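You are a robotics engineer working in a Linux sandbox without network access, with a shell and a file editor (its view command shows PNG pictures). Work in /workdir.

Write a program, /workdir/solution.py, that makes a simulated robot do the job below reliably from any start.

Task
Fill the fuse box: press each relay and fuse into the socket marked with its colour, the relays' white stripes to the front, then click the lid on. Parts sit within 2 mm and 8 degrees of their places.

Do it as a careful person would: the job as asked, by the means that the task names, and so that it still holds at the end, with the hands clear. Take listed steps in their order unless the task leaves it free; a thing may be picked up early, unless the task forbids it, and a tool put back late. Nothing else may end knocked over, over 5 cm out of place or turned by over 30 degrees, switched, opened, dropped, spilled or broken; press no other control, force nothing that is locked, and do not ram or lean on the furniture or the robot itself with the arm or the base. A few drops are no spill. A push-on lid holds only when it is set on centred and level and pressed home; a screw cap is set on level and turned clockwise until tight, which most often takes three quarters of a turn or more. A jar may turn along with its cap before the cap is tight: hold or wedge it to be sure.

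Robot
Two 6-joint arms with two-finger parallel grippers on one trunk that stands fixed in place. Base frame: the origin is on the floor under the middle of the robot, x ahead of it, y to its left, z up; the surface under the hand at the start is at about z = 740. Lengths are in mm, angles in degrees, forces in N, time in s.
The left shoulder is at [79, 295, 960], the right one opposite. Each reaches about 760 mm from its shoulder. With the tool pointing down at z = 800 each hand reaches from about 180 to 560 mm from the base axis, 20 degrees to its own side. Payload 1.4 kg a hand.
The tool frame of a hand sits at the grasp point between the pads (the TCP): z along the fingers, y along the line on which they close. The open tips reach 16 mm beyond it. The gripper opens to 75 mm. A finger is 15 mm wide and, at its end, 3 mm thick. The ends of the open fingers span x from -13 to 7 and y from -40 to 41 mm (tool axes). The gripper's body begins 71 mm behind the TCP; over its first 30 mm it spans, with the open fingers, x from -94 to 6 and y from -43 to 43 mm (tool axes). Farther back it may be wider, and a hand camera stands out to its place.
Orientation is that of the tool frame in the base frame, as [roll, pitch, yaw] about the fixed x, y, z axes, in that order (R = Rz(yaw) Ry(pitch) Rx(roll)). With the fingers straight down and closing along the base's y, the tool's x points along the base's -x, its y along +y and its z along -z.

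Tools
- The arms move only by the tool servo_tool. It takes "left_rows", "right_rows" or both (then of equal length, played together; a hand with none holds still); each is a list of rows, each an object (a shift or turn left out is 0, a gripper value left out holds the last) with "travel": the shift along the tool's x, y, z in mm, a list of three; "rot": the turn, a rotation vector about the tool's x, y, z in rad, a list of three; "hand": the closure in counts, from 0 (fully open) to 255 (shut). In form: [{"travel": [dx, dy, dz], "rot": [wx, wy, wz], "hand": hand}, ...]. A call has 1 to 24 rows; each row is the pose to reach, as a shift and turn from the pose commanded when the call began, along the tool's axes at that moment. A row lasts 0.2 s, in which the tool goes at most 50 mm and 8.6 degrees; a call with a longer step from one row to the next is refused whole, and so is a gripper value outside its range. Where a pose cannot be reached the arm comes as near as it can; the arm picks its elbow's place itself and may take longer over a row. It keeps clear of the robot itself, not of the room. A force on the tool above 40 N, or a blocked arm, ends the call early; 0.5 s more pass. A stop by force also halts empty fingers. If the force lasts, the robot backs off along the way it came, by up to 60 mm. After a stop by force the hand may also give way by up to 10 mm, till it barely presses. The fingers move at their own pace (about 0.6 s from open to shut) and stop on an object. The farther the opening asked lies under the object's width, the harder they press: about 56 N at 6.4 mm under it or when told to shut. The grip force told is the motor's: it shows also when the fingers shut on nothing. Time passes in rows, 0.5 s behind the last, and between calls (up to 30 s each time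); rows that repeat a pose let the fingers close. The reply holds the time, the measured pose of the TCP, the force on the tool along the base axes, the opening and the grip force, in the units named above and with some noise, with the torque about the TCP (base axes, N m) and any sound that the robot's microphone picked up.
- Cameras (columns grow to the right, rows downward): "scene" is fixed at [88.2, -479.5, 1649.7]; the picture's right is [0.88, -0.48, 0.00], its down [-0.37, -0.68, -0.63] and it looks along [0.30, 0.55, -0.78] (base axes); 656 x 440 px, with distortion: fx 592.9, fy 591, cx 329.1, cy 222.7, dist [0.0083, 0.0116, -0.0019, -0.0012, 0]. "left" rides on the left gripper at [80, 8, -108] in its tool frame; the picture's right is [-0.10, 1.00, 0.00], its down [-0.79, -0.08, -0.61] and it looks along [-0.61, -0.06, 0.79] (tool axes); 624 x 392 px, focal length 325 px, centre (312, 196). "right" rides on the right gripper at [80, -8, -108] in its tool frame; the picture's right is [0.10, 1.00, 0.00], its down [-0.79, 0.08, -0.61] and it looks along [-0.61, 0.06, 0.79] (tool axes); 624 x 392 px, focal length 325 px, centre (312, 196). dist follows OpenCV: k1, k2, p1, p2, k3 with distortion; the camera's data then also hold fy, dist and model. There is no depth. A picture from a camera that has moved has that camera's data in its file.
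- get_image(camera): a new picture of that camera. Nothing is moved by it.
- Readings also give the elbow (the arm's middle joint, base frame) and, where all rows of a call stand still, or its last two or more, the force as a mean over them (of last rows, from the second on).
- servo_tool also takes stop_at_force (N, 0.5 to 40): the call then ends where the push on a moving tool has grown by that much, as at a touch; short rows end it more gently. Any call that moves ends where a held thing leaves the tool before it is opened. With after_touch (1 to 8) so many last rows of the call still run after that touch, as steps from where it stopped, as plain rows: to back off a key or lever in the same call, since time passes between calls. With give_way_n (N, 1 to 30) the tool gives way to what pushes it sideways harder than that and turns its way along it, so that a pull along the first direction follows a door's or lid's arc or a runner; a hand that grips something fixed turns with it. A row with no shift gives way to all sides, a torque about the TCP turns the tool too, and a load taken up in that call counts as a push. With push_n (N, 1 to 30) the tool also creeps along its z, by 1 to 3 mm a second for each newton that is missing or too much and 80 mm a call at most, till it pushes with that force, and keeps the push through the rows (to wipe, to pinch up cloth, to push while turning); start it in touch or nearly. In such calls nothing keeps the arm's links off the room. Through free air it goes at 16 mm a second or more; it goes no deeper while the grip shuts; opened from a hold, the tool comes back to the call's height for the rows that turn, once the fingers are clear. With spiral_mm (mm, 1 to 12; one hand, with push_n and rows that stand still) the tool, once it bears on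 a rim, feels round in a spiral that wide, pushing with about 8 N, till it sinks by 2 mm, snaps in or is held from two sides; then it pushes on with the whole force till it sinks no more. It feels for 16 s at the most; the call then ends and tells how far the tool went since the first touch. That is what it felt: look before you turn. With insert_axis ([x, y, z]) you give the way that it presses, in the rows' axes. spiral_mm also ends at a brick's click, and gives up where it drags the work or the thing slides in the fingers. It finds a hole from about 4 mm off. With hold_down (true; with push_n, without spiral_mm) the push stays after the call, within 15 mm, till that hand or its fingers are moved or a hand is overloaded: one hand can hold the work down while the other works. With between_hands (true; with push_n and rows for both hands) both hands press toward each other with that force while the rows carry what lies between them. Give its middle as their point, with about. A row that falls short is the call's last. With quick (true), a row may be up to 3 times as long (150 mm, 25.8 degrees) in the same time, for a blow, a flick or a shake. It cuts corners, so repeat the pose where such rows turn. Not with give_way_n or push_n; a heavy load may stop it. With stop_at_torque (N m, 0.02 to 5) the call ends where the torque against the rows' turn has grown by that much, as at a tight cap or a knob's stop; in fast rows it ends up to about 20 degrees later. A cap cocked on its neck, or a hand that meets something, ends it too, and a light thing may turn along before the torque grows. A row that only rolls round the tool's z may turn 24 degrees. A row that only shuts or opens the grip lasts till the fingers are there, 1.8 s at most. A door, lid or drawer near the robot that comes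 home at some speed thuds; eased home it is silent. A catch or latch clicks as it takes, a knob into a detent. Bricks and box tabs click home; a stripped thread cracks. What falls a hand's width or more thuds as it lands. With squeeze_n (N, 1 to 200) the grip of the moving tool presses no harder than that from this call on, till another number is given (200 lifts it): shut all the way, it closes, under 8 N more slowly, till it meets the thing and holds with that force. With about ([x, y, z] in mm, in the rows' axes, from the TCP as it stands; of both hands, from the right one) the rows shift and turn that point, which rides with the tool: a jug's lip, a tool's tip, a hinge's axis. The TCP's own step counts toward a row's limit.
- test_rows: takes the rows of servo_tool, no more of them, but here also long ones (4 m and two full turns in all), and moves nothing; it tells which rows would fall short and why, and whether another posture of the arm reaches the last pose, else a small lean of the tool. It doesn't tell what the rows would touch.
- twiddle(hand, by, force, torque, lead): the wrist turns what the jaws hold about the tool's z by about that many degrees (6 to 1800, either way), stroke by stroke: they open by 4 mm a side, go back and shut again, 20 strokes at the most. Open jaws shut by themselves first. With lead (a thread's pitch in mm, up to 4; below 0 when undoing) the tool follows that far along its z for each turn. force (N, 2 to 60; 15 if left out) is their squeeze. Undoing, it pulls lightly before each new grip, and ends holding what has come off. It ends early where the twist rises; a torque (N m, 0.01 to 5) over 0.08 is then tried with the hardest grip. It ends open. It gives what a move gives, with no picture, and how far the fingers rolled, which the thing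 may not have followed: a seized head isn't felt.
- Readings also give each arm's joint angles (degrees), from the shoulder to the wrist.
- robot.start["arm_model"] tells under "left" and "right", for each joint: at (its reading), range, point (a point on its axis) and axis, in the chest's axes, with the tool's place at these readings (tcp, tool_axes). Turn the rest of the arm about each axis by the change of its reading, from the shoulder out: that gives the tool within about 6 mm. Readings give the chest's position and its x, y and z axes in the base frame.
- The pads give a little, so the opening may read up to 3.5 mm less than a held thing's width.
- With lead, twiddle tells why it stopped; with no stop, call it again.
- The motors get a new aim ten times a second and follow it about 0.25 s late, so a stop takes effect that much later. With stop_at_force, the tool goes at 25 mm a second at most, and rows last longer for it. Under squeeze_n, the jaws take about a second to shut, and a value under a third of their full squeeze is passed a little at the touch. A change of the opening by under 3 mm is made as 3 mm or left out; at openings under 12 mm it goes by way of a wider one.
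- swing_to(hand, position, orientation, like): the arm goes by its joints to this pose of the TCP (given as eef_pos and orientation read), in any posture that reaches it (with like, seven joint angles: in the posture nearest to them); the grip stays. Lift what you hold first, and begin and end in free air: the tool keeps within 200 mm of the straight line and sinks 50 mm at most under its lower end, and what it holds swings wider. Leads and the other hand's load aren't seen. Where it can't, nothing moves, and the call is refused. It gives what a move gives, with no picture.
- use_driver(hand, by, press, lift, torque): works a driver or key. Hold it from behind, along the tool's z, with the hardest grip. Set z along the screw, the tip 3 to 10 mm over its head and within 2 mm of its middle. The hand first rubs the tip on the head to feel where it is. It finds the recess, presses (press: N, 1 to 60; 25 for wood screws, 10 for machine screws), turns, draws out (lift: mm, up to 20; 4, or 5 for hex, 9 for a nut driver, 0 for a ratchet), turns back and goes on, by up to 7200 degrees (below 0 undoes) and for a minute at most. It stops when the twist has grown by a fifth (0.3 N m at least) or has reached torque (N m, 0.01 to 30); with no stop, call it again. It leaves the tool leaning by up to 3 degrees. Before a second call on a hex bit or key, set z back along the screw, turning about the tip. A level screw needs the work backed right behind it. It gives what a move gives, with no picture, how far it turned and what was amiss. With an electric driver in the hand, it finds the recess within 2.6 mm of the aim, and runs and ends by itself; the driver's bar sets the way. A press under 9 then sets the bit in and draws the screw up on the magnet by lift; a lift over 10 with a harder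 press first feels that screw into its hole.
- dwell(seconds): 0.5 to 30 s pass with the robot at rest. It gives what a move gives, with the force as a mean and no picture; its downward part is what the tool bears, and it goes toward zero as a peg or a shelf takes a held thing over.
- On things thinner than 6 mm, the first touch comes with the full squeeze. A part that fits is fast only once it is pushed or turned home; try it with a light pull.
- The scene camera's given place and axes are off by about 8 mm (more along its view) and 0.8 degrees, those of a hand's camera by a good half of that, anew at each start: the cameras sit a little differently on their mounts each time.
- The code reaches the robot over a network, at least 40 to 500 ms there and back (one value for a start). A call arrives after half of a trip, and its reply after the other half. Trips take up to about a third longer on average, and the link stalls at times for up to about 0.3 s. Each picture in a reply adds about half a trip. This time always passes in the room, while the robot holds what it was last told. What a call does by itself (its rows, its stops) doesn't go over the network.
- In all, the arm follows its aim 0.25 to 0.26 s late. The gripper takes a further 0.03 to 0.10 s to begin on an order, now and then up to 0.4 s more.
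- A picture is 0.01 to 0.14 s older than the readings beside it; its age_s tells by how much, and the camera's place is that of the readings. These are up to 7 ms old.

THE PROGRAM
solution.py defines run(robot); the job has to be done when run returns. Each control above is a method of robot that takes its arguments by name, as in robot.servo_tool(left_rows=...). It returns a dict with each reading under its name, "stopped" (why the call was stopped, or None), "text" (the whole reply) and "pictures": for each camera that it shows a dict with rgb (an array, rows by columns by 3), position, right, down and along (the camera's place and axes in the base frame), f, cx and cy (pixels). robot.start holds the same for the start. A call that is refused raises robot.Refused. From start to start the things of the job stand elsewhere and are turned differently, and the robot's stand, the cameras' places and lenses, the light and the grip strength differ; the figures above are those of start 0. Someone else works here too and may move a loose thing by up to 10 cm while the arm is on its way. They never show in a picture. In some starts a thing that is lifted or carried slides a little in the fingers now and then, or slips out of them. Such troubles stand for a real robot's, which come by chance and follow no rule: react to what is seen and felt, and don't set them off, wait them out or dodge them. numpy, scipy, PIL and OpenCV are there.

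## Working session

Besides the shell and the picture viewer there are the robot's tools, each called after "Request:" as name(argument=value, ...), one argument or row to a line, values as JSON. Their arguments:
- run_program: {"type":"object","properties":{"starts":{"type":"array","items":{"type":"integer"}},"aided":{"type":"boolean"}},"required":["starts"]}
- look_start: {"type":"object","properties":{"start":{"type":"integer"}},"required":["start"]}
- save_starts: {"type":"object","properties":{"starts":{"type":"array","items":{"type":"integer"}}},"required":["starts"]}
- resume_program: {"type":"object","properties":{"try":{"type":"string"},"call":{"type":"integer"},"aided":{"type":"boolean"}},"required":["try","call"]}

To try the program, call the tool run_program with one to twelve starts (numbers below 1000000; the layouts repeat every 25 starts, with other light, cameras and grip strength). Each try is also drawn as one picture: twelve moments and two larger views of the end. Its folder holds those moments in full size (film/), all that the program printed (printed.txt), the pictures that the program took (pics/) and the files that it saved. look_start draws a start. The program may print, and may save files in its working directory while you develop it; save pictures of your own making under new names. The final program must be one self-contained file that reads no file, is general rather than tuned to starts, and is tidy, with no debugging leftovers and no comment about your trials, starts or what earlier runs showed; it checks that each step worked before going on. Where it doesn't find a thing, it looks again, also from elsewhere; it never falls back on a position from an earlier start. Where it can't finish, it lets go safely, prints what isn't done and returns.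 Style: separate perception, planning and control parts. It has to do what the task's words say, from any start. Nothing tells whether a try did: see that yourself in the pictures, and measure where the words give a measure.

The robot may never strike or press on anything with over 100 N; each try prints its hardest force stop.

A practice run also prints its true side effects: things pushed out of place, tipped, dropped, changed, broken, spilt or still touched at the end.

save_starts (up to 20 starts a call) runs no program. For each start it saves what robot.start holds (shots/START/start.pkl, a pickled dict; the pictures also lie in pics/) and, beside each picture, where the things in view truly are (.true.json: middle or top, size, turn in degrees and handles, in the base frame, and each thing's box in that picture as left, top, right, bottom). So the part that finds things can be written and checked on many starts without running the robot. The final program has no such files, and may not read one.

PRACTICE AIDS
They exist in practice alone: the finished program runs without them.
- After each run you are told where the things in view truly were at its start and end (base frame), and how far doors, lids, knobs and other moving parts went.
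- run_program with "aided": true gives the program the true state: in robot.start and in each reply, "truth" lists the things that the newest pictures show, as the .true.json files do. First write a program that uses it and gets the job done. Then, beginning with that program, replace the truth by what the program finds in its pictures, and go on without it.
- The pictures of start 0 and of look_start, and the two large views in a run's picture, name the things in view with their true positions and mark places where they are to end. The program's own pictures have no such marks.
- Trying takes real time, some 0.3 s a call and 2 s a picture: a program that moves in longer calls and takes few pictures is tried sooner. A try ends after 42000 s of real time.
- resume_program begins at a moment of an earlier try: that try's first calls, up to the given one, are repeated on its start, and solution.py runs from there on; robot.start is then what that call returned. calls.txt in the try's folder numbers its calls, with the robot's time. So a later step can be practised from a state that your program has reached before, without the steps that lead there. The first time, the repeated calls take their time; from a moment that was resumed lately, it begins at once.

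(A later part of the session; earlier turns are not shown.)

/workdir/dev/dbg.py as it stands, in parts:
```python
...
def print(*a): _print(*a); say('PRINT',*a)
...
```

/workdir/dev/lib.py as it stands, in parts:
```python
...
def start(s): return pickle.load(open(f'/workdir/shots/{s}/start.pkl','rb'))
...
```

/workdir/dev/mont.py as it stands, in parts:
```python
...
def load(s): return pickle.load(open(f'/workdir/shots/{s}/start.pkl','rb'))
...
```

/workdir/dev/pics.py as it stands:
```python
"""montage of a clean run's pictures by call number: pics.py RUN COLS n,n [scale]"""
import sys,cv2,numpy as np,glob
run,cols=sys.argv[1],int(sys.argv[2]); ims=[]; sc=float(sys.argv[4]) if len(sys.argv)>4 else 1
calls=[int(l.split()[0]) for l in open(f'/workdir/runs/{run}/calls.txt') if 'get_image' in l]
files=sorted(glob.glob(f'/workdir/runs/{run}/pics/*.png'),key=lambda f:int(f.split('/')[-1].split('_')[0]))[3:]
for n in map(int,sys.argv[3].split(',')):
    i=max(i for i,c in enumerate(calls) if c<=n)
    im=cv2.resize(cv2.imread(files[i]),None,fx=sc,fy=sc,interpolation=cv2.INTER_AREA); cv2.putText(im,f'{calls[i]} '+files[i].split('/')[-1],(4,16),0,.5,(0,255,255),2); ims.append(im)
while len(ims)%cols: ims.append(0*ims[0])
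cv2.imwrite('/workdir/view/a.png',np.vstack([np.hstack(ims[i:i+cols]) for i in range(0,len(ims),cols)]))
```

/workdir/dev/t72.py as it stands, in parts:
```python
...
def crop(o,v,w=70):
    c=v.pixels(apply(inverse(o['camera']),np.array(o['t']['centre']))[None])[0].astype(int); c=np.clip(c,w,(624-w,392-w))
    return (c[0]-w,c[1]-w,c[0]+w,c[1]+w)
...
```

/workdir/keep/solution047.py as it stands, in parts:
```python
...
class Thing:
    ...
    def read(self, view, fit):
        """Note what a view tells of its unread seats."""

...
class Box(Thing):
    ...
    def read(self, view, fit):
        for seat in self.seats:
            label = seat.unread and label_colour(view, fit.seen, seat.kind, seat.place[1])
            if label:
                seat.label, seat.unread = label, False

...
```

```bash
cd /workdir && cat > dev/t122.py <<'E'
import cv2,numpy as np,pickle
G={}; exec(open('/workdir/keep/solution047.py').read(),G)
S=pickle.load(open('/workdir/shots/154/start.pkl','rb'))
for side in ('left','right'): print(side,G['colour_balance'](S['pictures'][side]))
b=G['colour_balance'](S['pictures']['left'])
for f,(u,v) in (('079_left',(322,110)),('081_left',(292,155))):
    im=cv2.imread(f'/workdir/runs/048_start154/pics/{f}.png')[...,::-1].astype(float)
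    rgb=np.minimum(im*b,255*b.min())
    for du,dv in ((0,0),(3,-3),(40,0),(-40,-20)):
        c=rgb[v+dv,u+du]; print(f,im[v+dv,u+du],c.round(),'hue %.0f pur %.2f'%(G['hue'](c),G['purity'](c)))
E
python dev/t122.py; cat dev/z_cfg.py; cat dev/z_slip.py; cat dev/z_stray.py; cat dev/dig.py
```

```text
left [0.7960199  0.86451613 0.86486486]
right [0.76555024 0.79289941 0.78688525]
079_left [252. 206. 144.] [201. 178. 125.] hue 43 pur 0.32
079_left [252. 207. 144.] [201. 179. 125.] hue 44 pur 0.32
079_left [221. 170. 118.] [176. 147. 102.] hue 37 pur 0.34
079_left [210. 162. 119.] [167. 140. 103.] hue 35 pur 0.31
081_left [255. 216. 152.] [203. 187. 131.] hue 47 pur 0.29
081_left [254. 213. 148.] [202. 184. 128.] hue 47 pur 0.31
081_left [235. 185. 130.] [187. 160. 112.] hue 39 pur 0.33
081_left [226. 175. 130.] [180. 151. 112.] hue 35 pur 0.31
DROP.update(left=2,chance=0.3,every=True,seed=2)

# experiment: lose parts on the way, as in a slip
import random
DROP=dict(go=False,rows=None,left=0,rng=None,kinds=(Relay,Fuse),chance=1.0,arm=None,every=False)
class Slippy:
    def __init__(s,arm): s.arm=arm; s.r=arm.robot
    def __getattr__(s,n): return getattr(s.r,n)
    def servo_tool(s,**kw):
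        arm=s.arm; key=arm.side+'_rows'; rows=kw[key]
        if DROP['rows'] is None or not arm.load: return s.r.servo_tool(**kw)
        k=DROP['rows']
        if k>=len(rows): DROP['rows']-=len(rows); return s.r.servo_tool(**kw)
        DROP['rows']=None; load,arm.load=arm.load,None; rows=rows[:k+3]
        for r in rows[k:]: r['hand']=int(254*(1-min(load.width+8,75)/75))
        arm.take(s.r.servo_tool(**{key:rows})); arm.trim(); say('DROP',load.name,'row',k,arm.tool[:3,3])
        arm.grip(0); raise Slip(load,arm.tool[:3,3])
_init=Worker.__init__
def init(w,robot):
    _init(w,robot); DROP['rng']=random.Random(int(robot.start['left_eef_pos'][0]*10)+DROP.get('seed',0))
    for a in w.arms: a.robot=Slippy(a)
Worker.__init__=init
_carry=Worker.carry
def carry(w,c):
    go=(DROP['every'] or c.source.thing is not w.box) and DROP['left']>0 and c.source.kind in DROP['kinds'] and DROP['rng'].random()<DROP['chance']
    DROP['rows']=DROP['rng'].randint(3,18) if go else None; DROP['left']-=go
    DROP['name']=f'{c.source.holds} {c.source.kind.name}'; DROP['from']=c.source.pose(c.arm)[:3,3]
    try: _carry(w,c)
    finally: DROP['rows']=None
Worker.carry=carry

# experiment: only the missing part
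def _run(robot):
    w=Worker(robot)
    for k in range(12):
        try:
            w.survey()
            m=missing_parts(w.box,w.holders)
            if not m: break
            w.recover(*m[0])
        except Setback as e: print('Setback',e)
import sys,re,glob
for d in sorted(sum((glob.glob(f'/workdir/runs/{a}*') for a in sys.argv[1:]),[])):
    print('=====',d); n=0; tries=[]; k=0; prev=None
    for l in open(d+'/trace.txt'):
        l=l.rstrip(); body=re.sub(r'^\[\d+ \d+s\] *','',l)
        nums=lambda: [float(x) for x in re.findall(r'-?\d+\.?\d*(?:e-?\d+)?',body)]
        show=False
        if body.startswith('CARRY'):
            if k: tries.append(k)
            k=0; last=l
        elif body.startswith('ENTRY'): k+=1
        elif body.startswith('inbox'): show='None' in body
        elif body.startswith('held'):
            v=nums(); show=abs(v[2])>3 or abs(v[4])>4.5 or abs(v[0])>3.5 or v[6]<0.6
        elif body.startswith('see'): show='NONE' in body or float(body.split('sup ')[1][:4])<0.7
        elif body.startswith('seat'): 
            w=body.split(); r=float(w[-2]); show= w[-1]!='True' and not (6<r<10.5 and body.split('(')[1].split(')')[0]!=w[-4])
        elif body.startswith('pressed'): show='True' not in body
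        elif body.startswith('REPLY'): show=body!="REPLY ['heard: snap']"
        elif body.startswith('took'): v=nums(); show='None' in body or max(map(abs,v[:3]))>2.6
        elif body.startswith('mount'): show=False
        elif body.startswith('FOUND'): show=not any(x in body for x in ("['grey', 'black', 'purple', 'black', 'grey', 'orange', 'yellow', 'blue', 'green', 'red', 'yellow', 'orange', 'green']","['grey', 'grey', 'black', 'purple', 'black']","['yellow', 'yellow', 'green', 'green', 'orange', 'orange', 'red', 'blue']","lid []"))
        else: show=True
        if show and body!=prev: print(l[:230]); prev=body
    print('entries',tries+[k])
```

Request:
run_program(
  starts=[152,154],
  aided=true,
)

```text
start 152: the program ran to its end; ended at 682 s after 358 calls; force stops 0; side effects: none; picture: runs/050_start152/film.png
truly, at the start (base frame, mm): grey relay middle [348.0, 370.0, 767.0], turned -102.0 degrees; black relay middle [336.0, 313.0, 767.0], turned -102.0 degrees; purple relay middle [411.0, 386.0, 767.0], turned -102.0 degrees; black relay middle [398.0, 329.0, 767.0], turned -102.0 degrees; grey relay middle [360.0, 426.0, 767.0], turned -102.0 degrees; orange fuse middle [467.0, -116.0, 765.0], turned -104.0 degrees; yellow fuse middle [411.0, -102.0, 765.0], turned -104.0 degrees; blue fuse middle [434.0, -250.0, 765.0], turned -104.0 degrees; green fuse middle [389.0, -192.0, 765.0], turned -104.0 degrees; red fuse middle [445.0, -205.0, 765.0], turned -104.0 degrees; yellow fuse middle [400.0, -147.0, 765.0], turned -104.0 degrees; orange fuse middle [456.0, -161.0, 765.0], turned -104.0 degrees; green fuse middle [378.0, -236.0, 765.0], turned -104.0 degrees; fuse box lid middle [620.0, 403.0, 773.0], turned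 -97.0 degrees; relay holder middle [376.0, 364.0, 750.0], turned -102.0 degrees; fuse holder middle [422.0, -176.0, 750.0], turned -104.0 degrees
truly, at the end (base frame, mm): grey relay middle [552.0, -30.0, 784.0], turned -91.0 degrees; black relay middle [552.0, 120.0, 784.0], turned -90.0 degrees; purple relay middle [552.0, 70.0, 784.0], turned -91.0 degrees; black relay middle [552.0, 20.0, 783.0], turned -91.0 degrees; grey relay middle [552.0, 170.0, 784.0], turned -90.0 degrees; orange fuse middle [498.0, -6.0, 781.0], turned -90.0 degrees; yellow fuse middle [498.0, 146.0, 781.0], turned -90.0 degrees; blue fuse middle [498.0, 116.0, 781.0], turned -90.0 degrees; green fuse middle [498.0, 85.0, 781.0], turned -90.0 degrees; red fuse middle [498.0, 55.0, 781.0], turned -90.0 degrees; yellow fuse middle [498.0, 24.0, 781.0], turned -90.0 degrees; orange fuse middle [498.0, 177.0, 781.0], turned -90.0 degrees; green fuse middle [498.0, -37.0, 781.0], turned -90.0 degrees; fuse box lid middle [520.0, 70.0, 801.0], turned -90.0 degrees; relay holder middle [376.0, 364.0, 750.0], turned -102.0 degrees; fuse holder middle [422.0, -177.0, 750.0], turned -104.0 degrees
All relays and fuses are in and the lid is on.

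start 154: the program ran to its end; ended at 1062 s after 558 calls; force stops 0; side effects: none; picture: runs/050_start154/film.png
truly, at the start (base frame, mm): grey relay middle [316.0, 321.0, 767.0], turned -73.0 degrees; black relay middle [334.0, 265.0, 767.0], turned -73.0 degrees; purple relay middle [363.0, 366.0, 767.0], turned -73.0 degrees; black relay middle [380.0, 310.0, 767.0], turned -73.0 degrees; grey relay middle [299.0, 376.0, 767.0], turned -73.0 degrees; orange fuse middle [589.0, -62.0, 744.0], turned -55.0 degrees; yellow fuse middle [292.0, -44.0, 765.0], turned -59.0 degrees; blue fuse middle [413.0, -132.0, 765.0], turned -59.0 degrees; green fuse middle [340.0, -123.0, 765.0], turned -59.0 degrees; red fuse middle [389.0, -93.0, 765.0], turned -59.0 degrees; yellow fuse middle [316.0, -84.0, 765.0], turned -59.0 degrees; orange fuse middle [366.0, -54.0, 765.0], turned -59.0 degrees; green fuse middle [364.0, -162.0, 765.0], turned -59.0 degrees; fuse box lid middle [590.0, 429.0, 773.0], turned -82.0 degrees; relay holder middle [344.0, 329.0, 750.0], turned -73.0 degrees; scrap tray middle [405.0, -670.0, 754.0], turned -90.0 degrees
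truly, at the end (base frame, mm): grey relay middle [552.0, 220.0, 784.0], turned -91.0 degrees; black relay middle [552.0, 170.0, 783.0], turned -90.0 degrees; purple relay middle [552.0, 120.0, 784.0], turned -91.0 degrees; black relay middle [552.0, 70.0, 784.0], turned -90.0 degrees; grey relay middle [552.0, 20.0, 784.0], turned -91.0 degrees; orange fuse middle [326.0, 89.0, 744.0], turned 121.0 degrees; yellow fuse middle [498.0, 74.0, 782.0], turned -90.0 degrees; blue fuse middle [498.0, 166.0, 781.0], turned -90.0 degrees; green fuse middle [498.0, 13.0, 781.0], turned -90.0 degrees; red fuse middle [498.0, 105.0, 781.0], turned -90.0 degrees; yellow fuse middle [498.0, 196.0, 781.0], turned -90.0 degrees; orange fuse middle [498.0, 227.0, 781.0], turned -90.0 degrees; green fuse middle [498.0, 135.0, 781.0], turned -90.0 degrees; fuse box lid middle [590.0, 429.0, 773.0], turned -82.0 degrees; relay holder middle [344.0, 329.0, 750.0], turned -73.0 degrees; scrap tray middle [405.0, -670.0, 754.0], turned -90.0 degrees
Setback: the orange fuse wasn't found.
Setback: the orange fuse wasn't found.
Setback: the orange fuse wasn't found.
Not done: fuse place 7 of the fuse box isn't filled; the lid isn't on.
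```

```bash
cd /workdir; ls runs | tail -8; python dev/dig.py 050_start154 | head -60; awk '{printf "%s:%s%s ", $1, $2, ($4=="get_image"?"i":"")}' runs/048_start152/calls.txt | fold -w 220 | sed -n 10,40p
```

```text
048_start153
048_start154
048_start155
048_start156
048_start157
048_start158
050_start152
050_start154
===== /workdir/runs/050_start154
[14 31s] FOUND fuse holder ['yellow', 'yellow', 'green', 'green', None, 'orange', 'red', 'blue']
[20 40s]   identify [596.06 -70.44 740.  ] [595.05 -66.07 742.07   0.     0.    57.87]
[20 40s] STRAY orange fuse (array([595.05, -66.07, 742.07,   0.  ,   0.  ,  57.87]), 'pins', array([-0.85,  0.53, -0.  ])) [([589.0, -62.0, 744.0], -55.0, 90)]
[20 40s] REGRASP None
[20 40s] DRAG right yaw -0 lean 32 [-67.61 -18.12   0.  ]
[33 68s]   identify [541.66 -89.29 740.  ] [540.09 -87.05 742.31   0.     0.    58.13]
[33 68s] STRAY orange fuse (array([540.09, -87.05, 742.31,   0.  ,   0.  ,  58.13]), 'pins', array([-0.85,  0.53, -0.  ])) [([534.0, -82.0, 744.0], -31.0, 90)]
[33 68s] REGRASP ('right', 30.0, 'yaw -32 lean 15', 'leeway 13.7', '->', (array([335.5 ,  90.47, 744.5 ]), array([ 0.5 , -0.87, -0.  ]), 'yaw 120 lean 15'), '7.0')
[61 138s]   identify [319.95  85.91 740.  ] None
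[87 181s] PRINT Setback: the orange fuse wasn't found.
[223 404s]   held [ 1.56 -0.19  0.05 -0.43 -4.62  1.1 ] sup 0.88 64
[285 524s]   held [ 1.55 -0.29  7.52 -1.4  -2.71  0.8 ] sup 0.74 53
[290 534s]   seat fuse place 8 of the fuse box (green) blue rise 4.9 False
[375 711s]   held [ 1.95 -0.36  1.25  0.2  -5.56  0.1 ] sup 0.86 43
[456 872s]   seat fuse place 5 of the fuse holder (None) yellow rise 0.8 False
[499 956s]   identify [318.7   85.81 740.  ] None
[515 980s] PRINT Setback: the orange fuse wasn't found.
[535 1022s]   identify [331.51  89.31 740.  ] None
[556 1058s] PRINT Setback: the orange fuse wasn't found.
[558 1062s] PRINT Not done: fuse place 7 of the fuse box isn't filled; the lid isn't on.
[558 1062s] END cpu 191 pictures 199
entries [1, 1, 1, 1, 1, 1, 1, 1, 1, 1, 2, 2, 1, 7, 1, 1, 1, 1, 1]
08:394.1 209:394.3i 210:397.2 211:397.4i 212:415.3 213:415.5i 214:417.2 215:417.4i 216:420.3 217:422.1 218:423.8 219:426.4 220:430.3 221:432.6 222:434.3 223:436.4 224:440.4 225:440.6i 226:443.7 227:443.9i 228:455.7 229:4
61.2 230:461.4i 231:464.0 232:464.2i 233:467.0 234:468.8 235:470.6 236:476.3 237:479.6 238:479.8i 239:484.5 240:484.7i 241:487.9 242:488.1i 243:491.1 244:493.0 245:493.2i 246:501.3 247:505.0 248:505.2i 249:507.8 250:509.
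9 251:510.1i 252:516.5 253:520.2 254:520.4i 255:523.1 256:525.2 257:525.4i 258:531.8 259:535.5 260:535.7i 261:538.3 262:540.4 263:540.6i 264:547.0 265:550.7 266:550.9i 267:553.5 268:555.6 269:555.8i 270:562.3 271:566.0 2
72:566.2i 273:568.9 274:571.0 275:571.2i 276:577.6 277:581.3 278:581.5i 279:584.1 280:586.2 281:586.4i 282:592.9 283:596.6 284:596.8i 285:599.4 286:602.1 287:604.5 288:605.8 289:607.9 290:612.8 291:613.0i 292:616.2 293:6
16.4i 294:632.9 295:633.1i 296:634.9 297:635.1i 298:637.9 299:639.2 300:640.9 301:646.4 302:648.5 303:650.9 304:652.2 305:654.3 306:658.8 307:662.7 308:662.9i 309:665.6 310:665.8i 311:676.9 312:682.4 313:683.3 314:683.5i
 315:685.5 316:685.7i 317:688.3 318:689.6 319:691.3 320:697.0 321:700.8 322:701.0i 323:705.5 324:705.7i 325:710.8 326:711.0i 327:713.9 328:715.8 329:716.0i 330:721.9 331:725.6 332:725.8i 333:728.4 334:730.5 335:730.7i 33
6:737.1 337:740.9 338:741.0i 339:743.7 340:745.8 341:746.0i 342:751.9 343:755.6 344:755.8i 345:758.5 346:760.6 347:760.8i 348:766.7 349:770.4 350:770.6i 351:773.3 352:775.4 353:775.6i 354:782.0 355:785.7 356:785.9i 357:7
88.5 358:790.6 359:790.9i 360:797.3 361:801.0 362:801.2i 363:803.8 364:806.5 365:808.9 366:811.0 367:813.1 368:818.3 369:818.5i 370:821.4 371:821.6i 372:837.4 373:837.6i 374:839.4 375:839.6i 376:841.3 377:843.6 378:846.8
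 379:848.1 380:850.2 381:853.9 382:854.1i 383:857.1 384:857.3i 385:873.2 386:873.4i 387:875.1 388:875.3i 389:877.3 390:879.6 391:882.7 392:884.0 393:886.1 394:890.5 395:890.7i 396:895.5 397:899.7 398:899.9i 399:916.1 400
:920.4 401:920.6i 402:922.4 403:922.5i 404:924.3 405:926.6 406:929.7 407:931.0 408:933.2 409:937.3 410:937.5i 411:940.5 412:940.7i 413:956.1 414:956.3i 415:958.1 416:958.3i 417:960.0 418:962.3 419:965.4 420:966.8 421:968
.9 422:973.6 423:977.5 424:977.8i 425:980.5 426:980.7i 427:996.6 428:1001.0 429:1001.1i 430:1002.9 431:1003.1i 432:1004.7 433:1007.0 434:1010.1 435:1011.4 436:1013.5 437:1017.7 438:1017.9i 439:1020.8 440:1021.0i 441:1036
.6 442:1036.8i 443:1038.5 444:1038.7i 445:1040.3 446:1042.6 447:1045.7 448:1047.0 449:1049.2 450:1053.5 451:1053.7i 452:1056.8 453:1057.0i 454:1072.8 455:1073.0i 456:1074.7 457:1074.9i 458:1079.5 459:1079.8i 460:1082.9 4
61:1083.1i 462:1099.0 463:1099.2i 464:1101.0 465:1101.2i 466:1102.9 467:1105.2 468:1108.4 469:1109.7 470:1111.8 471:1116.1 472:1116.3i 473:1119.2 474:1119.4i 475:1134.8 476:1135.0i 477:1136.7 478:1136.9i 479:1138.5 480:1
140.8 481:1143.9 482:1145.2 483:1147.3 484:1151.7 485:1151.9i 486:1154.9 487:1155.1i 488:1170.6 489:1170.8i 490:1172.6 491:1172.8i 492:1174.3 493:1176.6 494:1179.8 495:1181.1 496:1183.2 497:1187.5 498:1187.7i 499:1190.6 
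500:1190.8i 501:1206.7 502:1206.8i 503:1208.6 504:1208.8i 505:1210.3 506:1212.7 507:1215.8 508:1217.1 509:1219.2 510:1223.6 511:1223.8i 512:1226.6 513:1226.8i 514:1242.5 515:1242.7i 516:1244.6 517:1244.8i 518:1246.4 519:
1248.5 520:1251.6 521:1252.9 522:1255.0 523:1259.4 524:1259.6i 525:1262.4 526:1262.6i 527:1278.6 528:1278.8i 529:1280.5 530:1280.8i 531:1282.3 532:1284.6 533:1287.7 534:1289.0 535:1291.2 536:1295.5 537:1295.7i 538:1298.7
 539:1298.9i 540:1314.4 541:1314.6i 542:1316.3 543:1316.5i 544:1318.5 545:1320.8 546:1323.9 547:1325.2 548:1327.4 549:1331.7 550:1331.9i 551:1337.1 552:1341.2 553:1341.4i 554:1356.5 555:1360.8 556:1361.0i 557:1362.7 558:
1362.9i 559:1364.5 560:1366.8 561:1369.9 562:1371.2 563:1373.3 564:1377.7 565:1380.6 566:1380.8i 567:1382.5 568:1382.7i 569:1385.7 570:1387.0 571:1388.7 572:1392.2 573:1392.4i 574:1394.8 575:1395.0i 576:1400.7 577:1400.9
i 578:1404.1 579:1405.6 580:1407.3 581:1409.4 582:1409.6i 583:1413.9 584:1414.2i 585:1415.8 586:1416.0i 587:1418.7 588:1420.0 589:1421.7 590:1425.0 591:1425.2i 592:1427.8 593:1428.0i 594:1433.8 595:1434.0i 596:1436.5 597
:1438.0 598:1439.7 599:1441.8 600:1442.0i 601:1445.2 602:1445.5i 603:1447.3 604:1447.5i 605:1450.2 606:1451.7 607:1453.4 608:1456.3 609:1456.5i 610:1458.9 611:1459.1i 612:1464.2 613:1464.4i 614:1466.9 615:1468.5 616:1470
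.2 617:1472.3 618:1472.5i 619:1476.0 620:1476.4i 621:1478.2 622:1478.4i 623:1481.1 624:1482.8 625:1484.5 626:1487.0 627:1487.2i 628:1489.8 629:1490.0i 630:1495.8 631:1496.0i 632:1498.1 633:1500.3 634:1500.5i 635:1505.6 6
36:1505.8i 637:1508.0 638:1510.1 639:1510.3i 640:1516.2 641:1519.9 642:1520.1i 643:1522.7 644:1524.2 645:1526.0 646:1528.1 647:1528.3i 648:1531.8 649:1532.0i 650:1533.8 651:1534.0i 652:1536.7 653:1538.0 654:1539.7 655:15
43.0 656:1543.2i 657:1545.7 658:1545.9i 659:1551.1 660:1551.3i 661:1553.8 662:1555.3 663:1556.7 664:1558.8 665:1559.0i 666:1564.0 
```

```bash
cd /workdir && python dev/pics.py 048_start152 4 205,207,209,211,213,215,225,227,230,232,238,240,242,245,248,251,254,257,260,263,284,291,293,295 0.52
```

```text
(no output)
```

View /workdir/view/a.png

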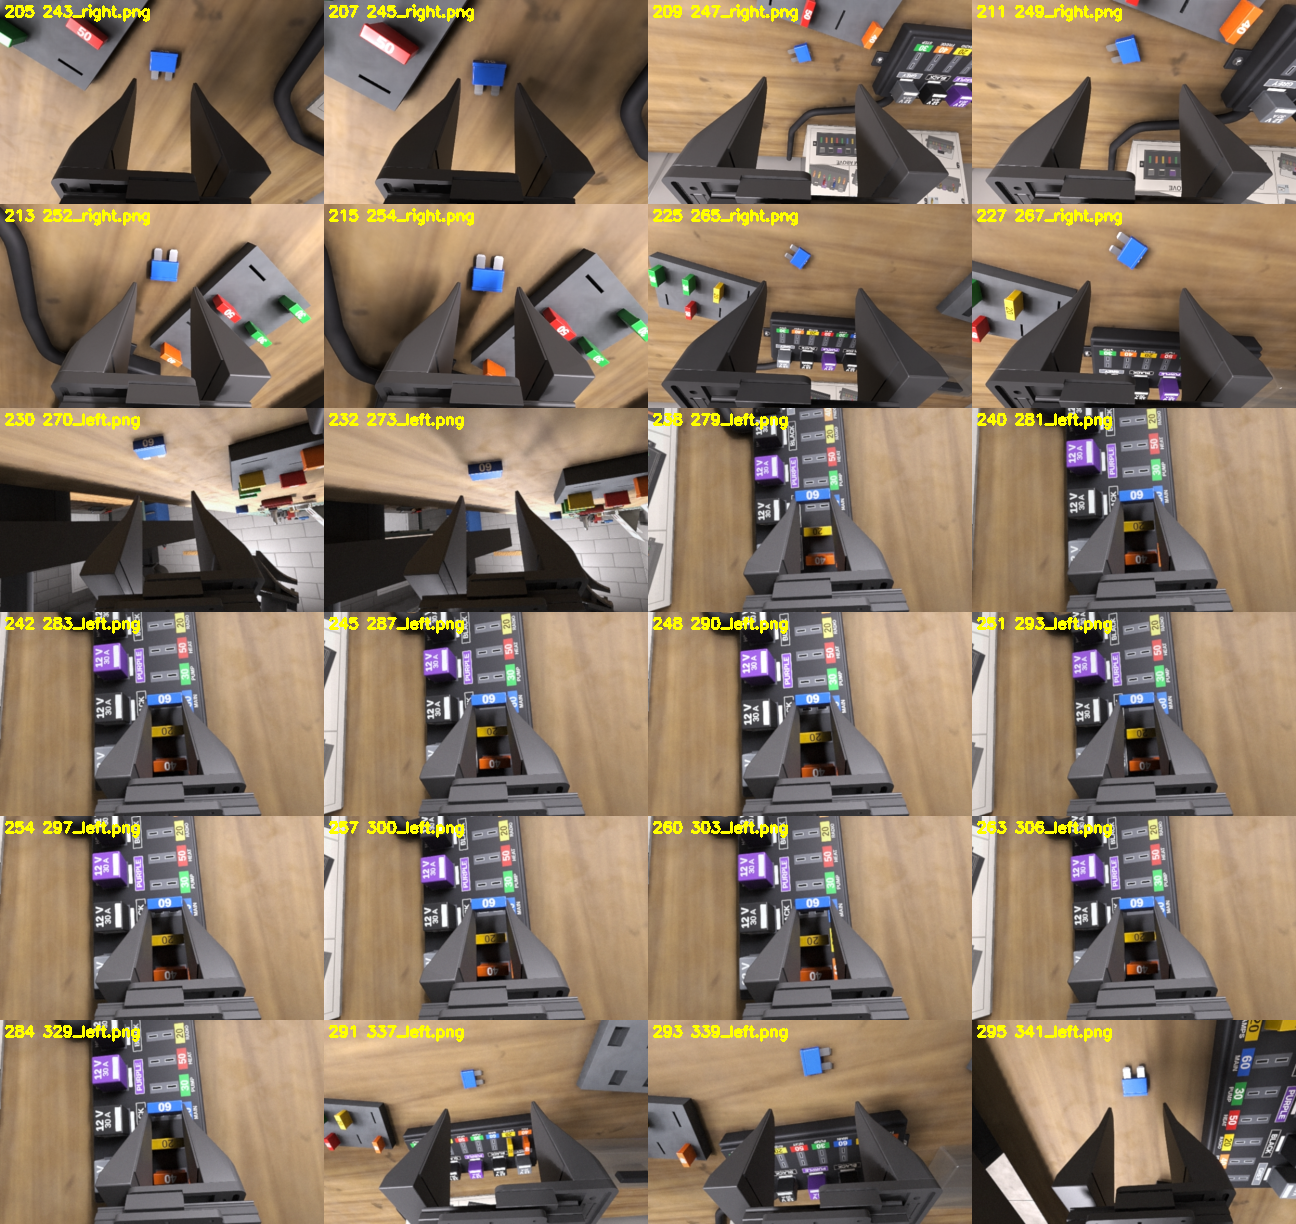

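```bash
cd /workdir && cat > dev/crop.py <<'E'
"""crop montage of a clean run's pictures: crop.py RUN COLS n,n x0,y0,x1,y1 scale"""
import sys,cv2,numpy as np,glob
run,cols=sys.argv[1],int(sys.argv[2]); ims=[]; x0,y0,x1,y1=map(int,sys.argv[4].split(',')); sc=float(sys.argv[5])
calls=[int(l.split()[0]) for l in open(f'/workdir/runs/{run}/calls.txt') if 'get_image' in l]
files=sorted(glob.glob(f'/workdir/runs/{run}/pics/*.png'),key=lambda f:int(f.split('/')[-1].split('_')[0]))[3:]
for n in map(int,sys.argv[3].split(',')):
    i=max(i for i,c in enumerate(calls) if c<=n)
    im=cv2.resize(cv2.imread(files[i])[y0:y1,x0:x1],None,fx=sc,fy=sc,interpolation=cv2.INTER_CUBIC); cv2.putText(im,f'{calls[i]}',(4,16),0,.6,(0,255,255),2); ims.append(im)
while len(ims)%cols: ims.append(0*ims[0])
cv2.imwrite('/workdir/view/a.png',np.vstack([np.hstack(ims[i:i+cols]) for i in range(0,len(ims),cols)]))
E
python dev/crop.py 048_start152 4 238,240,242,245,248,251,254,257,260,263,266,269 250,80,410,240 2.0; cp view/a.png view/b.png; python dev/pics.py 048_start152 4 308,310,314,316,322,324,326,329,332,369,371,373,375,382,384,386,388,395,398,401,403,410,412,414,416,424,426,429 0.52; cat runs/048_start152/pics/281_left.json
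```

```text
{"position": [490.0, 156.6, 952.4], "right": [-0.9975, 0.0089, -0.0702], "down": [0.0182, 0.9909, -0.1338], "along": [0.0683, -0.1348, -0.9885], "f": 325.2, "cx": 312.0, "cy": 196.0, "age_s": 0.129}
```

View /workdir/view/b.png

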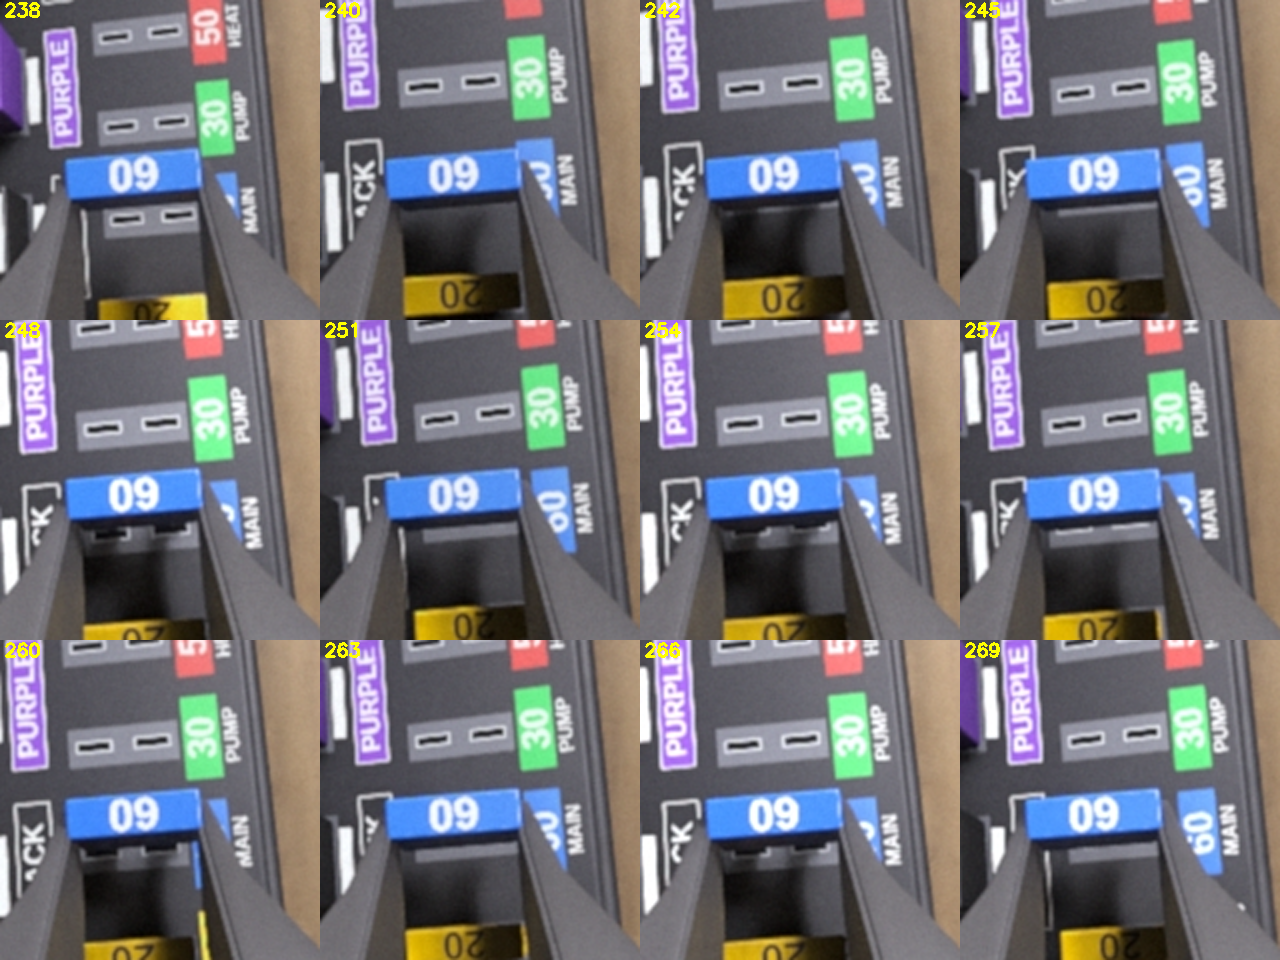

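View /workdir/view/a.png

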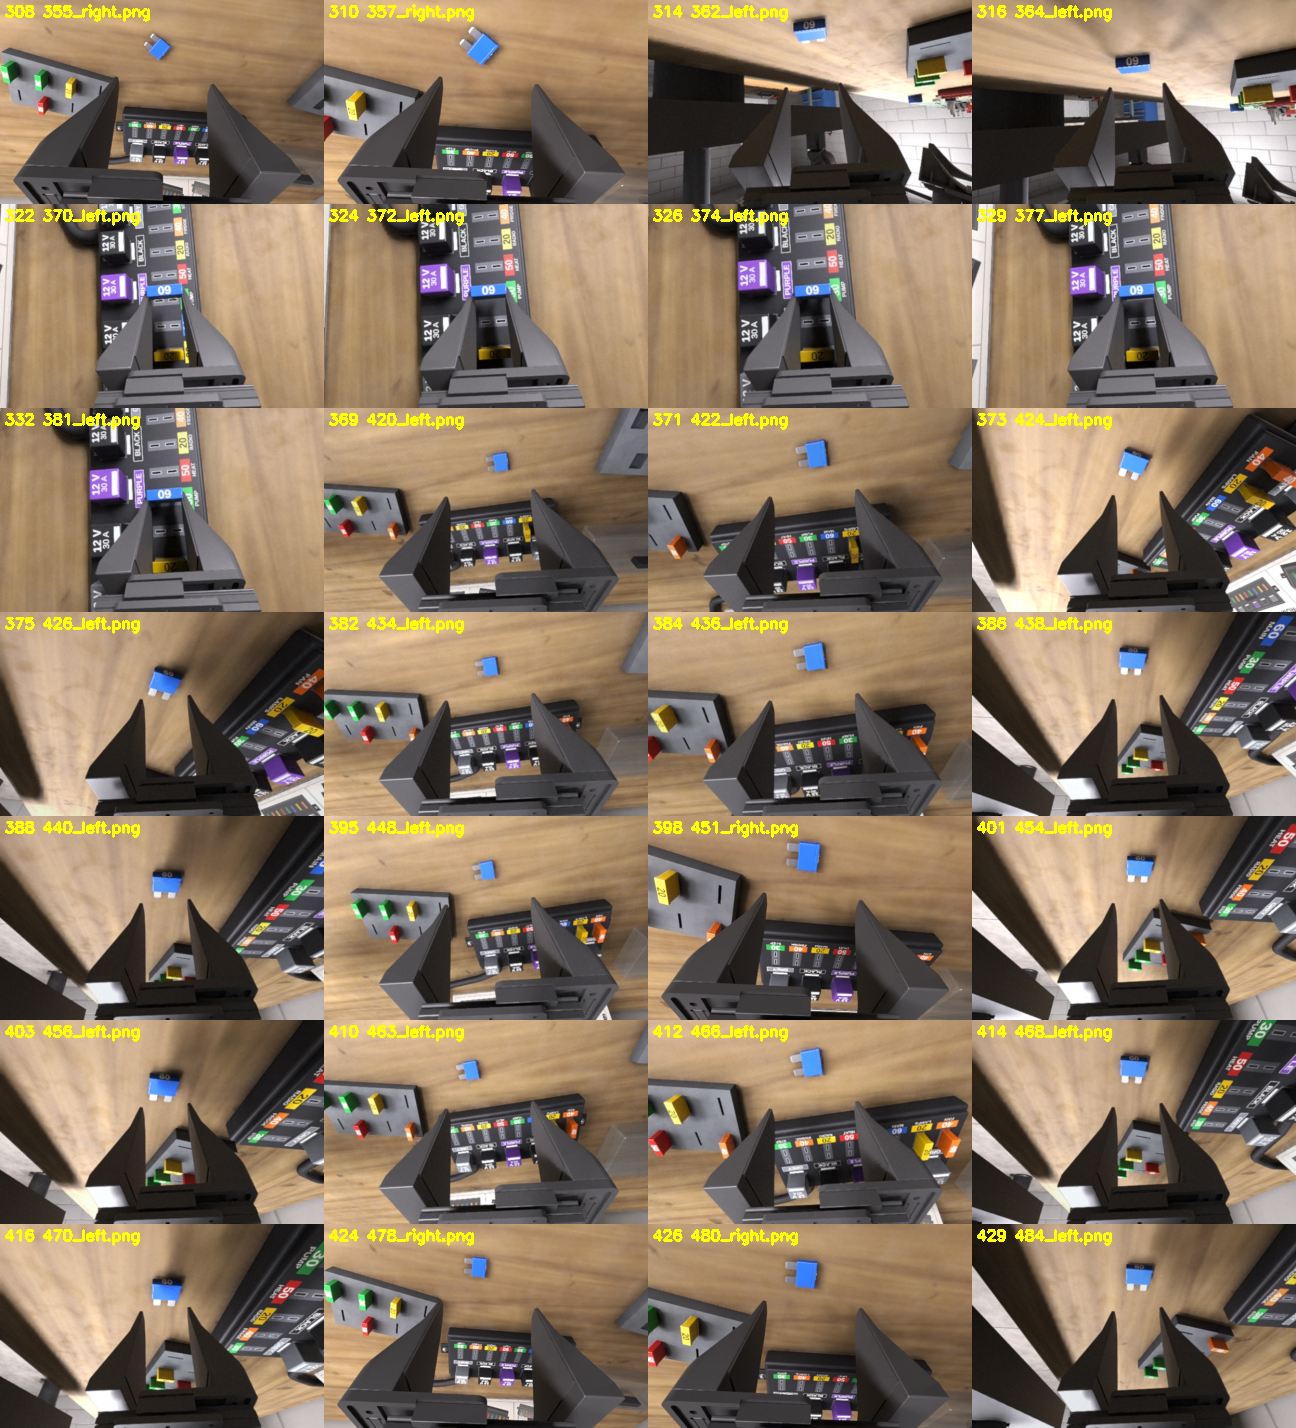

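```bash
cd /workdir && cat > dev/t123.py <<'E'
import glob,re
for f in sorted(glob.glob('/workdir/runs/0[2-5]*/trace.txt')):
    if int(f.split('/')[-2][:3])<25: continue
    L=[re.sub(r'^\[(\d+) \d+s\] *',r'\1 ',l.rstrip()) for l in open(f)]
    for i,l in enumerate(L):
        if ' REGRASP (' in l and ', 30.0,' in l and 'fuse place' in l:
            out=[]
            for m in L[i+1:]:
                if ' REGRASP' in m or ' CARRY' in m or 'STRAY' in m: break
                if 'took' in m: out.append('took '+m.split('took')[1].split('gap')[0].strip())
                if 'FELT' in m: out.append('felt '+m.split('[')[1].split()[2] )
                if 'ENTRY' in m:
                    v=re.findall(r'-?\d+\.?\d*',m.split('[')[-1]); out.append(m.split()[4][0]+'('+','.join('%.1f'%float(x) for x in v[:3])+')')
                if 'PRINT' in m: out.append(m.split('PRINT')[1][:40])
                if ' seat ' in m: out.append('OK' ); break
            print(f.split('/')[-2],l.split()[0],re.sub(r'leeway [\d.]+|of the fuse|fuse place|[\',()]|30.0','',l.split('REGRASP')[1]),'|',re.sub(r' +',' ',' '.join(out)))
E
python dev/t123.py
```

```text
025_start20 34  left  yaw -90 lean 45 ->  4  box np.float647.228891704366276 | took [ 0.04 -1.07 1.5 -0.35 0.34 -0.08] felt 0.45 s(0.1,-0.6,8.0) OK
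025_start4 51  left  yaw -60 lean 45 ->  4  box np.float6428.72395414644545 | took [ 1.96 -0.22 2.31 -0.37 -0.03 0.55] felt -1.06 s(-0.2,0.1,8.9) OK
028_start1 274  left  yaw -92 lean 45 ->  3  box np.float6416.23691560833157 | took [-1.42 -1.01 0.04 0.02 -0.08 -0.04] felt -0.31 s(-1.2,-2.6,13.0) s(0.7,-0.1,9.4) OK
028_start2 219  left  yaw -85 lean 7 ->  1  box np.float649.588274766106451 | took None Setback: the fingers missed the orange 
028_start20 34  left  yaw -90 lean 45 ->  4  box np.float647.1908349373988045 | took [-0.24 -0.9 2.42 -0.47 0.26 0.01] felt 0.49 s(0.1,-0.6,8.8) OK
028_start20 86  left  yaw -102 lean 45 ->  4  box np.float648.533180356970803 | took [ 0.65 -1.09 1.42 -1.12 -0.32 0.04] felt -2.15 s(0.5,-0.1,8.6) OK
028_start4 51  left  yaw -60 lean 45 ->  4  box np.float6428.817212356991035 | took [ 1.75 -0.55 2.37 -0.4 0.68 0.48] felt -1.09 s(-0.2,-0.1,9.6) OK
028_start4 253  left  yaw -59 lean 45 ->  4  box np.float6427.9272777723765 | took [ 1.1 -0.55 0.72 -0.48 0.02 0.34] felt -1.96 s(0.2,0.4,9.4) OK
028_start7 181  left  yaw -60 lean 45 ->  1  box np.float6424.058754379370825 | took [-0.03 -0.18 -0.14 0. 0.24 -0.03] felt -2.82 s(0.1,0.5,8.8) OK
029_start15 183  left  yaw -121 lean 45 ->  4  box np.float6412.172900566223461 | took [ 1.21 -1.62 0.54 -0.68 0.23 0.39] felt -2.02 s(0.5,-1.1,8.4) OK
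029_start15 324  right  yaw 63 lean 45 ->  3  holder 3.0 | took [-2.44 -0.89 0.89 -0.41 -0.26 -0.25] s(-0.8,-3.2,11.4) s(3.6,-0.6,14.7) s(-2.3,-2.4,15.5) s(0.8,0.9,9.5) OK
029_start4 51  left  yaw -59 lean 45 ->  4  box np.float6428.663064884161827 | took [ 2.48 -0.95 3.44 -0.79 -0.01 0.43] felt -1.83 s(-0.3,-0.3,8.8) OK
029_start4 265  left  yaw -61 lean 45 ->  4  box np.float6428.019280061047553 | took [-0.23 -1.07 1.93 -0.72 0.53 0.31] felt -2.62 s(-0.3,-0.1,9.5) OK
036_start120 44  left  yaw -91 lean 45 ->  4  box np.float646.654516071334541 | took [-0.74 -1.33 0.25 -0.32 -0.1 -0.29] felt 1.68 s(0.3,-0.4,9.7) OK
038_start104 54  left  yaw -61 lean 45  ->  4  box 24.5 | took [-0.23 -0.88 1.33 -0.1 0.13 -0.06] felt -0.86 s(0.1,-0.3,8.7) OK
038_start120 34  left  yaw -90 lean 45  ->  4  box 6.7 | took [-2.51 -1.65 1.31 -0.14 0.44 -0.74] felt 0.47 s(3.1,-2.0,12.1) s(0.1,-0.9,9.0) OK
039_start129 66  left  yaw -59 lean 45  ->  4  box 28.5 | took [ 1.52 -1.05 1.22 -0.17 -0.13 0.45] felt -1.39 s(-0.2,0.2,8.9) OK
040_start118 178  left  yaw -91 lean 45  ->  3  box 16.0 | took [-1.1 -1.88 0.5 -0.22 0.33 -0.12] felt -0.89 s(-0.1,-1.0,8.6) OK
043_start145 34  left  yaw -90 lean 45  ->  4  box 7.8 | took [-1.45 -0.71 0.52 -0.57 0.15 -0.47] felt -1.79 s(0.1,-0.8,8.9) OK
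044_start135 487  left  yaw -59 lean 45  ->  4  box 12.8 | took [ 0.16 -0.74 0.99 -0.15 0.2 0.16] felt -0.71 s(0.4,0.0,10.3) s(0.2,0.0,9.9) s(-1.3,-2.2,13.6) s(-0.3,-0.7,12.0) s(2.3,0.5,30.3) Setback: the blue fuse doesn't go into 
044_start135 566  right  yaw -23 lean 45  ->  2  holder 3.0 | took [ 0.09 -0.21 0.55 -0.14 -0.23 -0.19] s(0.8,0.8,7.1) OK
046_start120 34  left  yaw -90 lean 45  ->  4  box 6.7 | took [-0.98 -1.68 1.51 -0.24 0.2 -0.57] felt 1.05 s(0.5,-0.8,10.0) s(0.4,-0.8,9.9) s(-0.4,-0.8,9.5) OK
046_start129 77  left  yaw -60 lean 45  ->  3  box 28.5 | took [-0.04 -0.03 -0.03 0.01 0.04 0.11] felt -0.31 s(-0.1,0.1,9.3) OK
```

```bash
cd /workdir && cat dev/show.py; cat > dev/t124.py <<'E'
import pickle,cv2,numpy as np,re
ims=[]
for run in ('043_start145','039_start129','046_start129','038_start120','046_start120','044_start135'):
    L=pickle.load(open(f'/workdir/runs/{run}/log.pkl','rb'))
    n=[int(re.match(r'\[(\d+)',l)[1]) for l in open(f'/workdir/runs/{run}/trace.txt') if 'FELT' in l][0]
    E=[e for e in L if e['name']=='get_image' and e['n']<=n]
    for e in (E[-4],E[-1]):
        p=list(e['r']['pictures'].values())[0]; im=cv2.imdecode(p['rgb'],1)[...,::-1]
        im=cv2.resize(im[80:240,250:410],None,fx=2,fy=2,interpolation=cv2.INTER_CUBIC); cv2.putText(im,f"{run} {e['n']}",(4,16),0,.6,(0,255,255),2); ims.append(im)
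f=lambda n:cv2.resize(cv2.imread(f'/workdir/runs/048_start152/pics/{n}_left.png')[80:240,250:410],None,fx=2,fy=2,interpolation=cv2.INTER_CUBIC)
ims+=[f('273'),f('283'),f('364'),f('374')]
cv2.imwrite('/workdir/view/a.png',np.vstack([np.hstack(ims[i:i+4]) for i in range(0,len(ims),4)]))
E
python dev/t124.py
```

```text
exec(open('/workdir/dev/lib.py').read())
ims=[];labs=[]
for a in sys.argv[2:]:
    run,ns=a.split(':'); L={e['n']:e for e in load_log(run)}
    for n in map(int,ns.split(',')):
        while L[n]['name']!='get_image': n-=1
        ims.append(list(L[n]['r']['pictures'].values())[0]['rgb'][:,:,::-1].copy()); labs.append(f'{run} {n}')
ims=[cv2.resize(i,None,fx=float(os.environ.get("SC",1)),fy=float(os.environ.get("SC",1)),interpolation=cv2.INTER_AREA) for i in ims]
montage(ims,int(sys.argv[1]),'a',labs)
```

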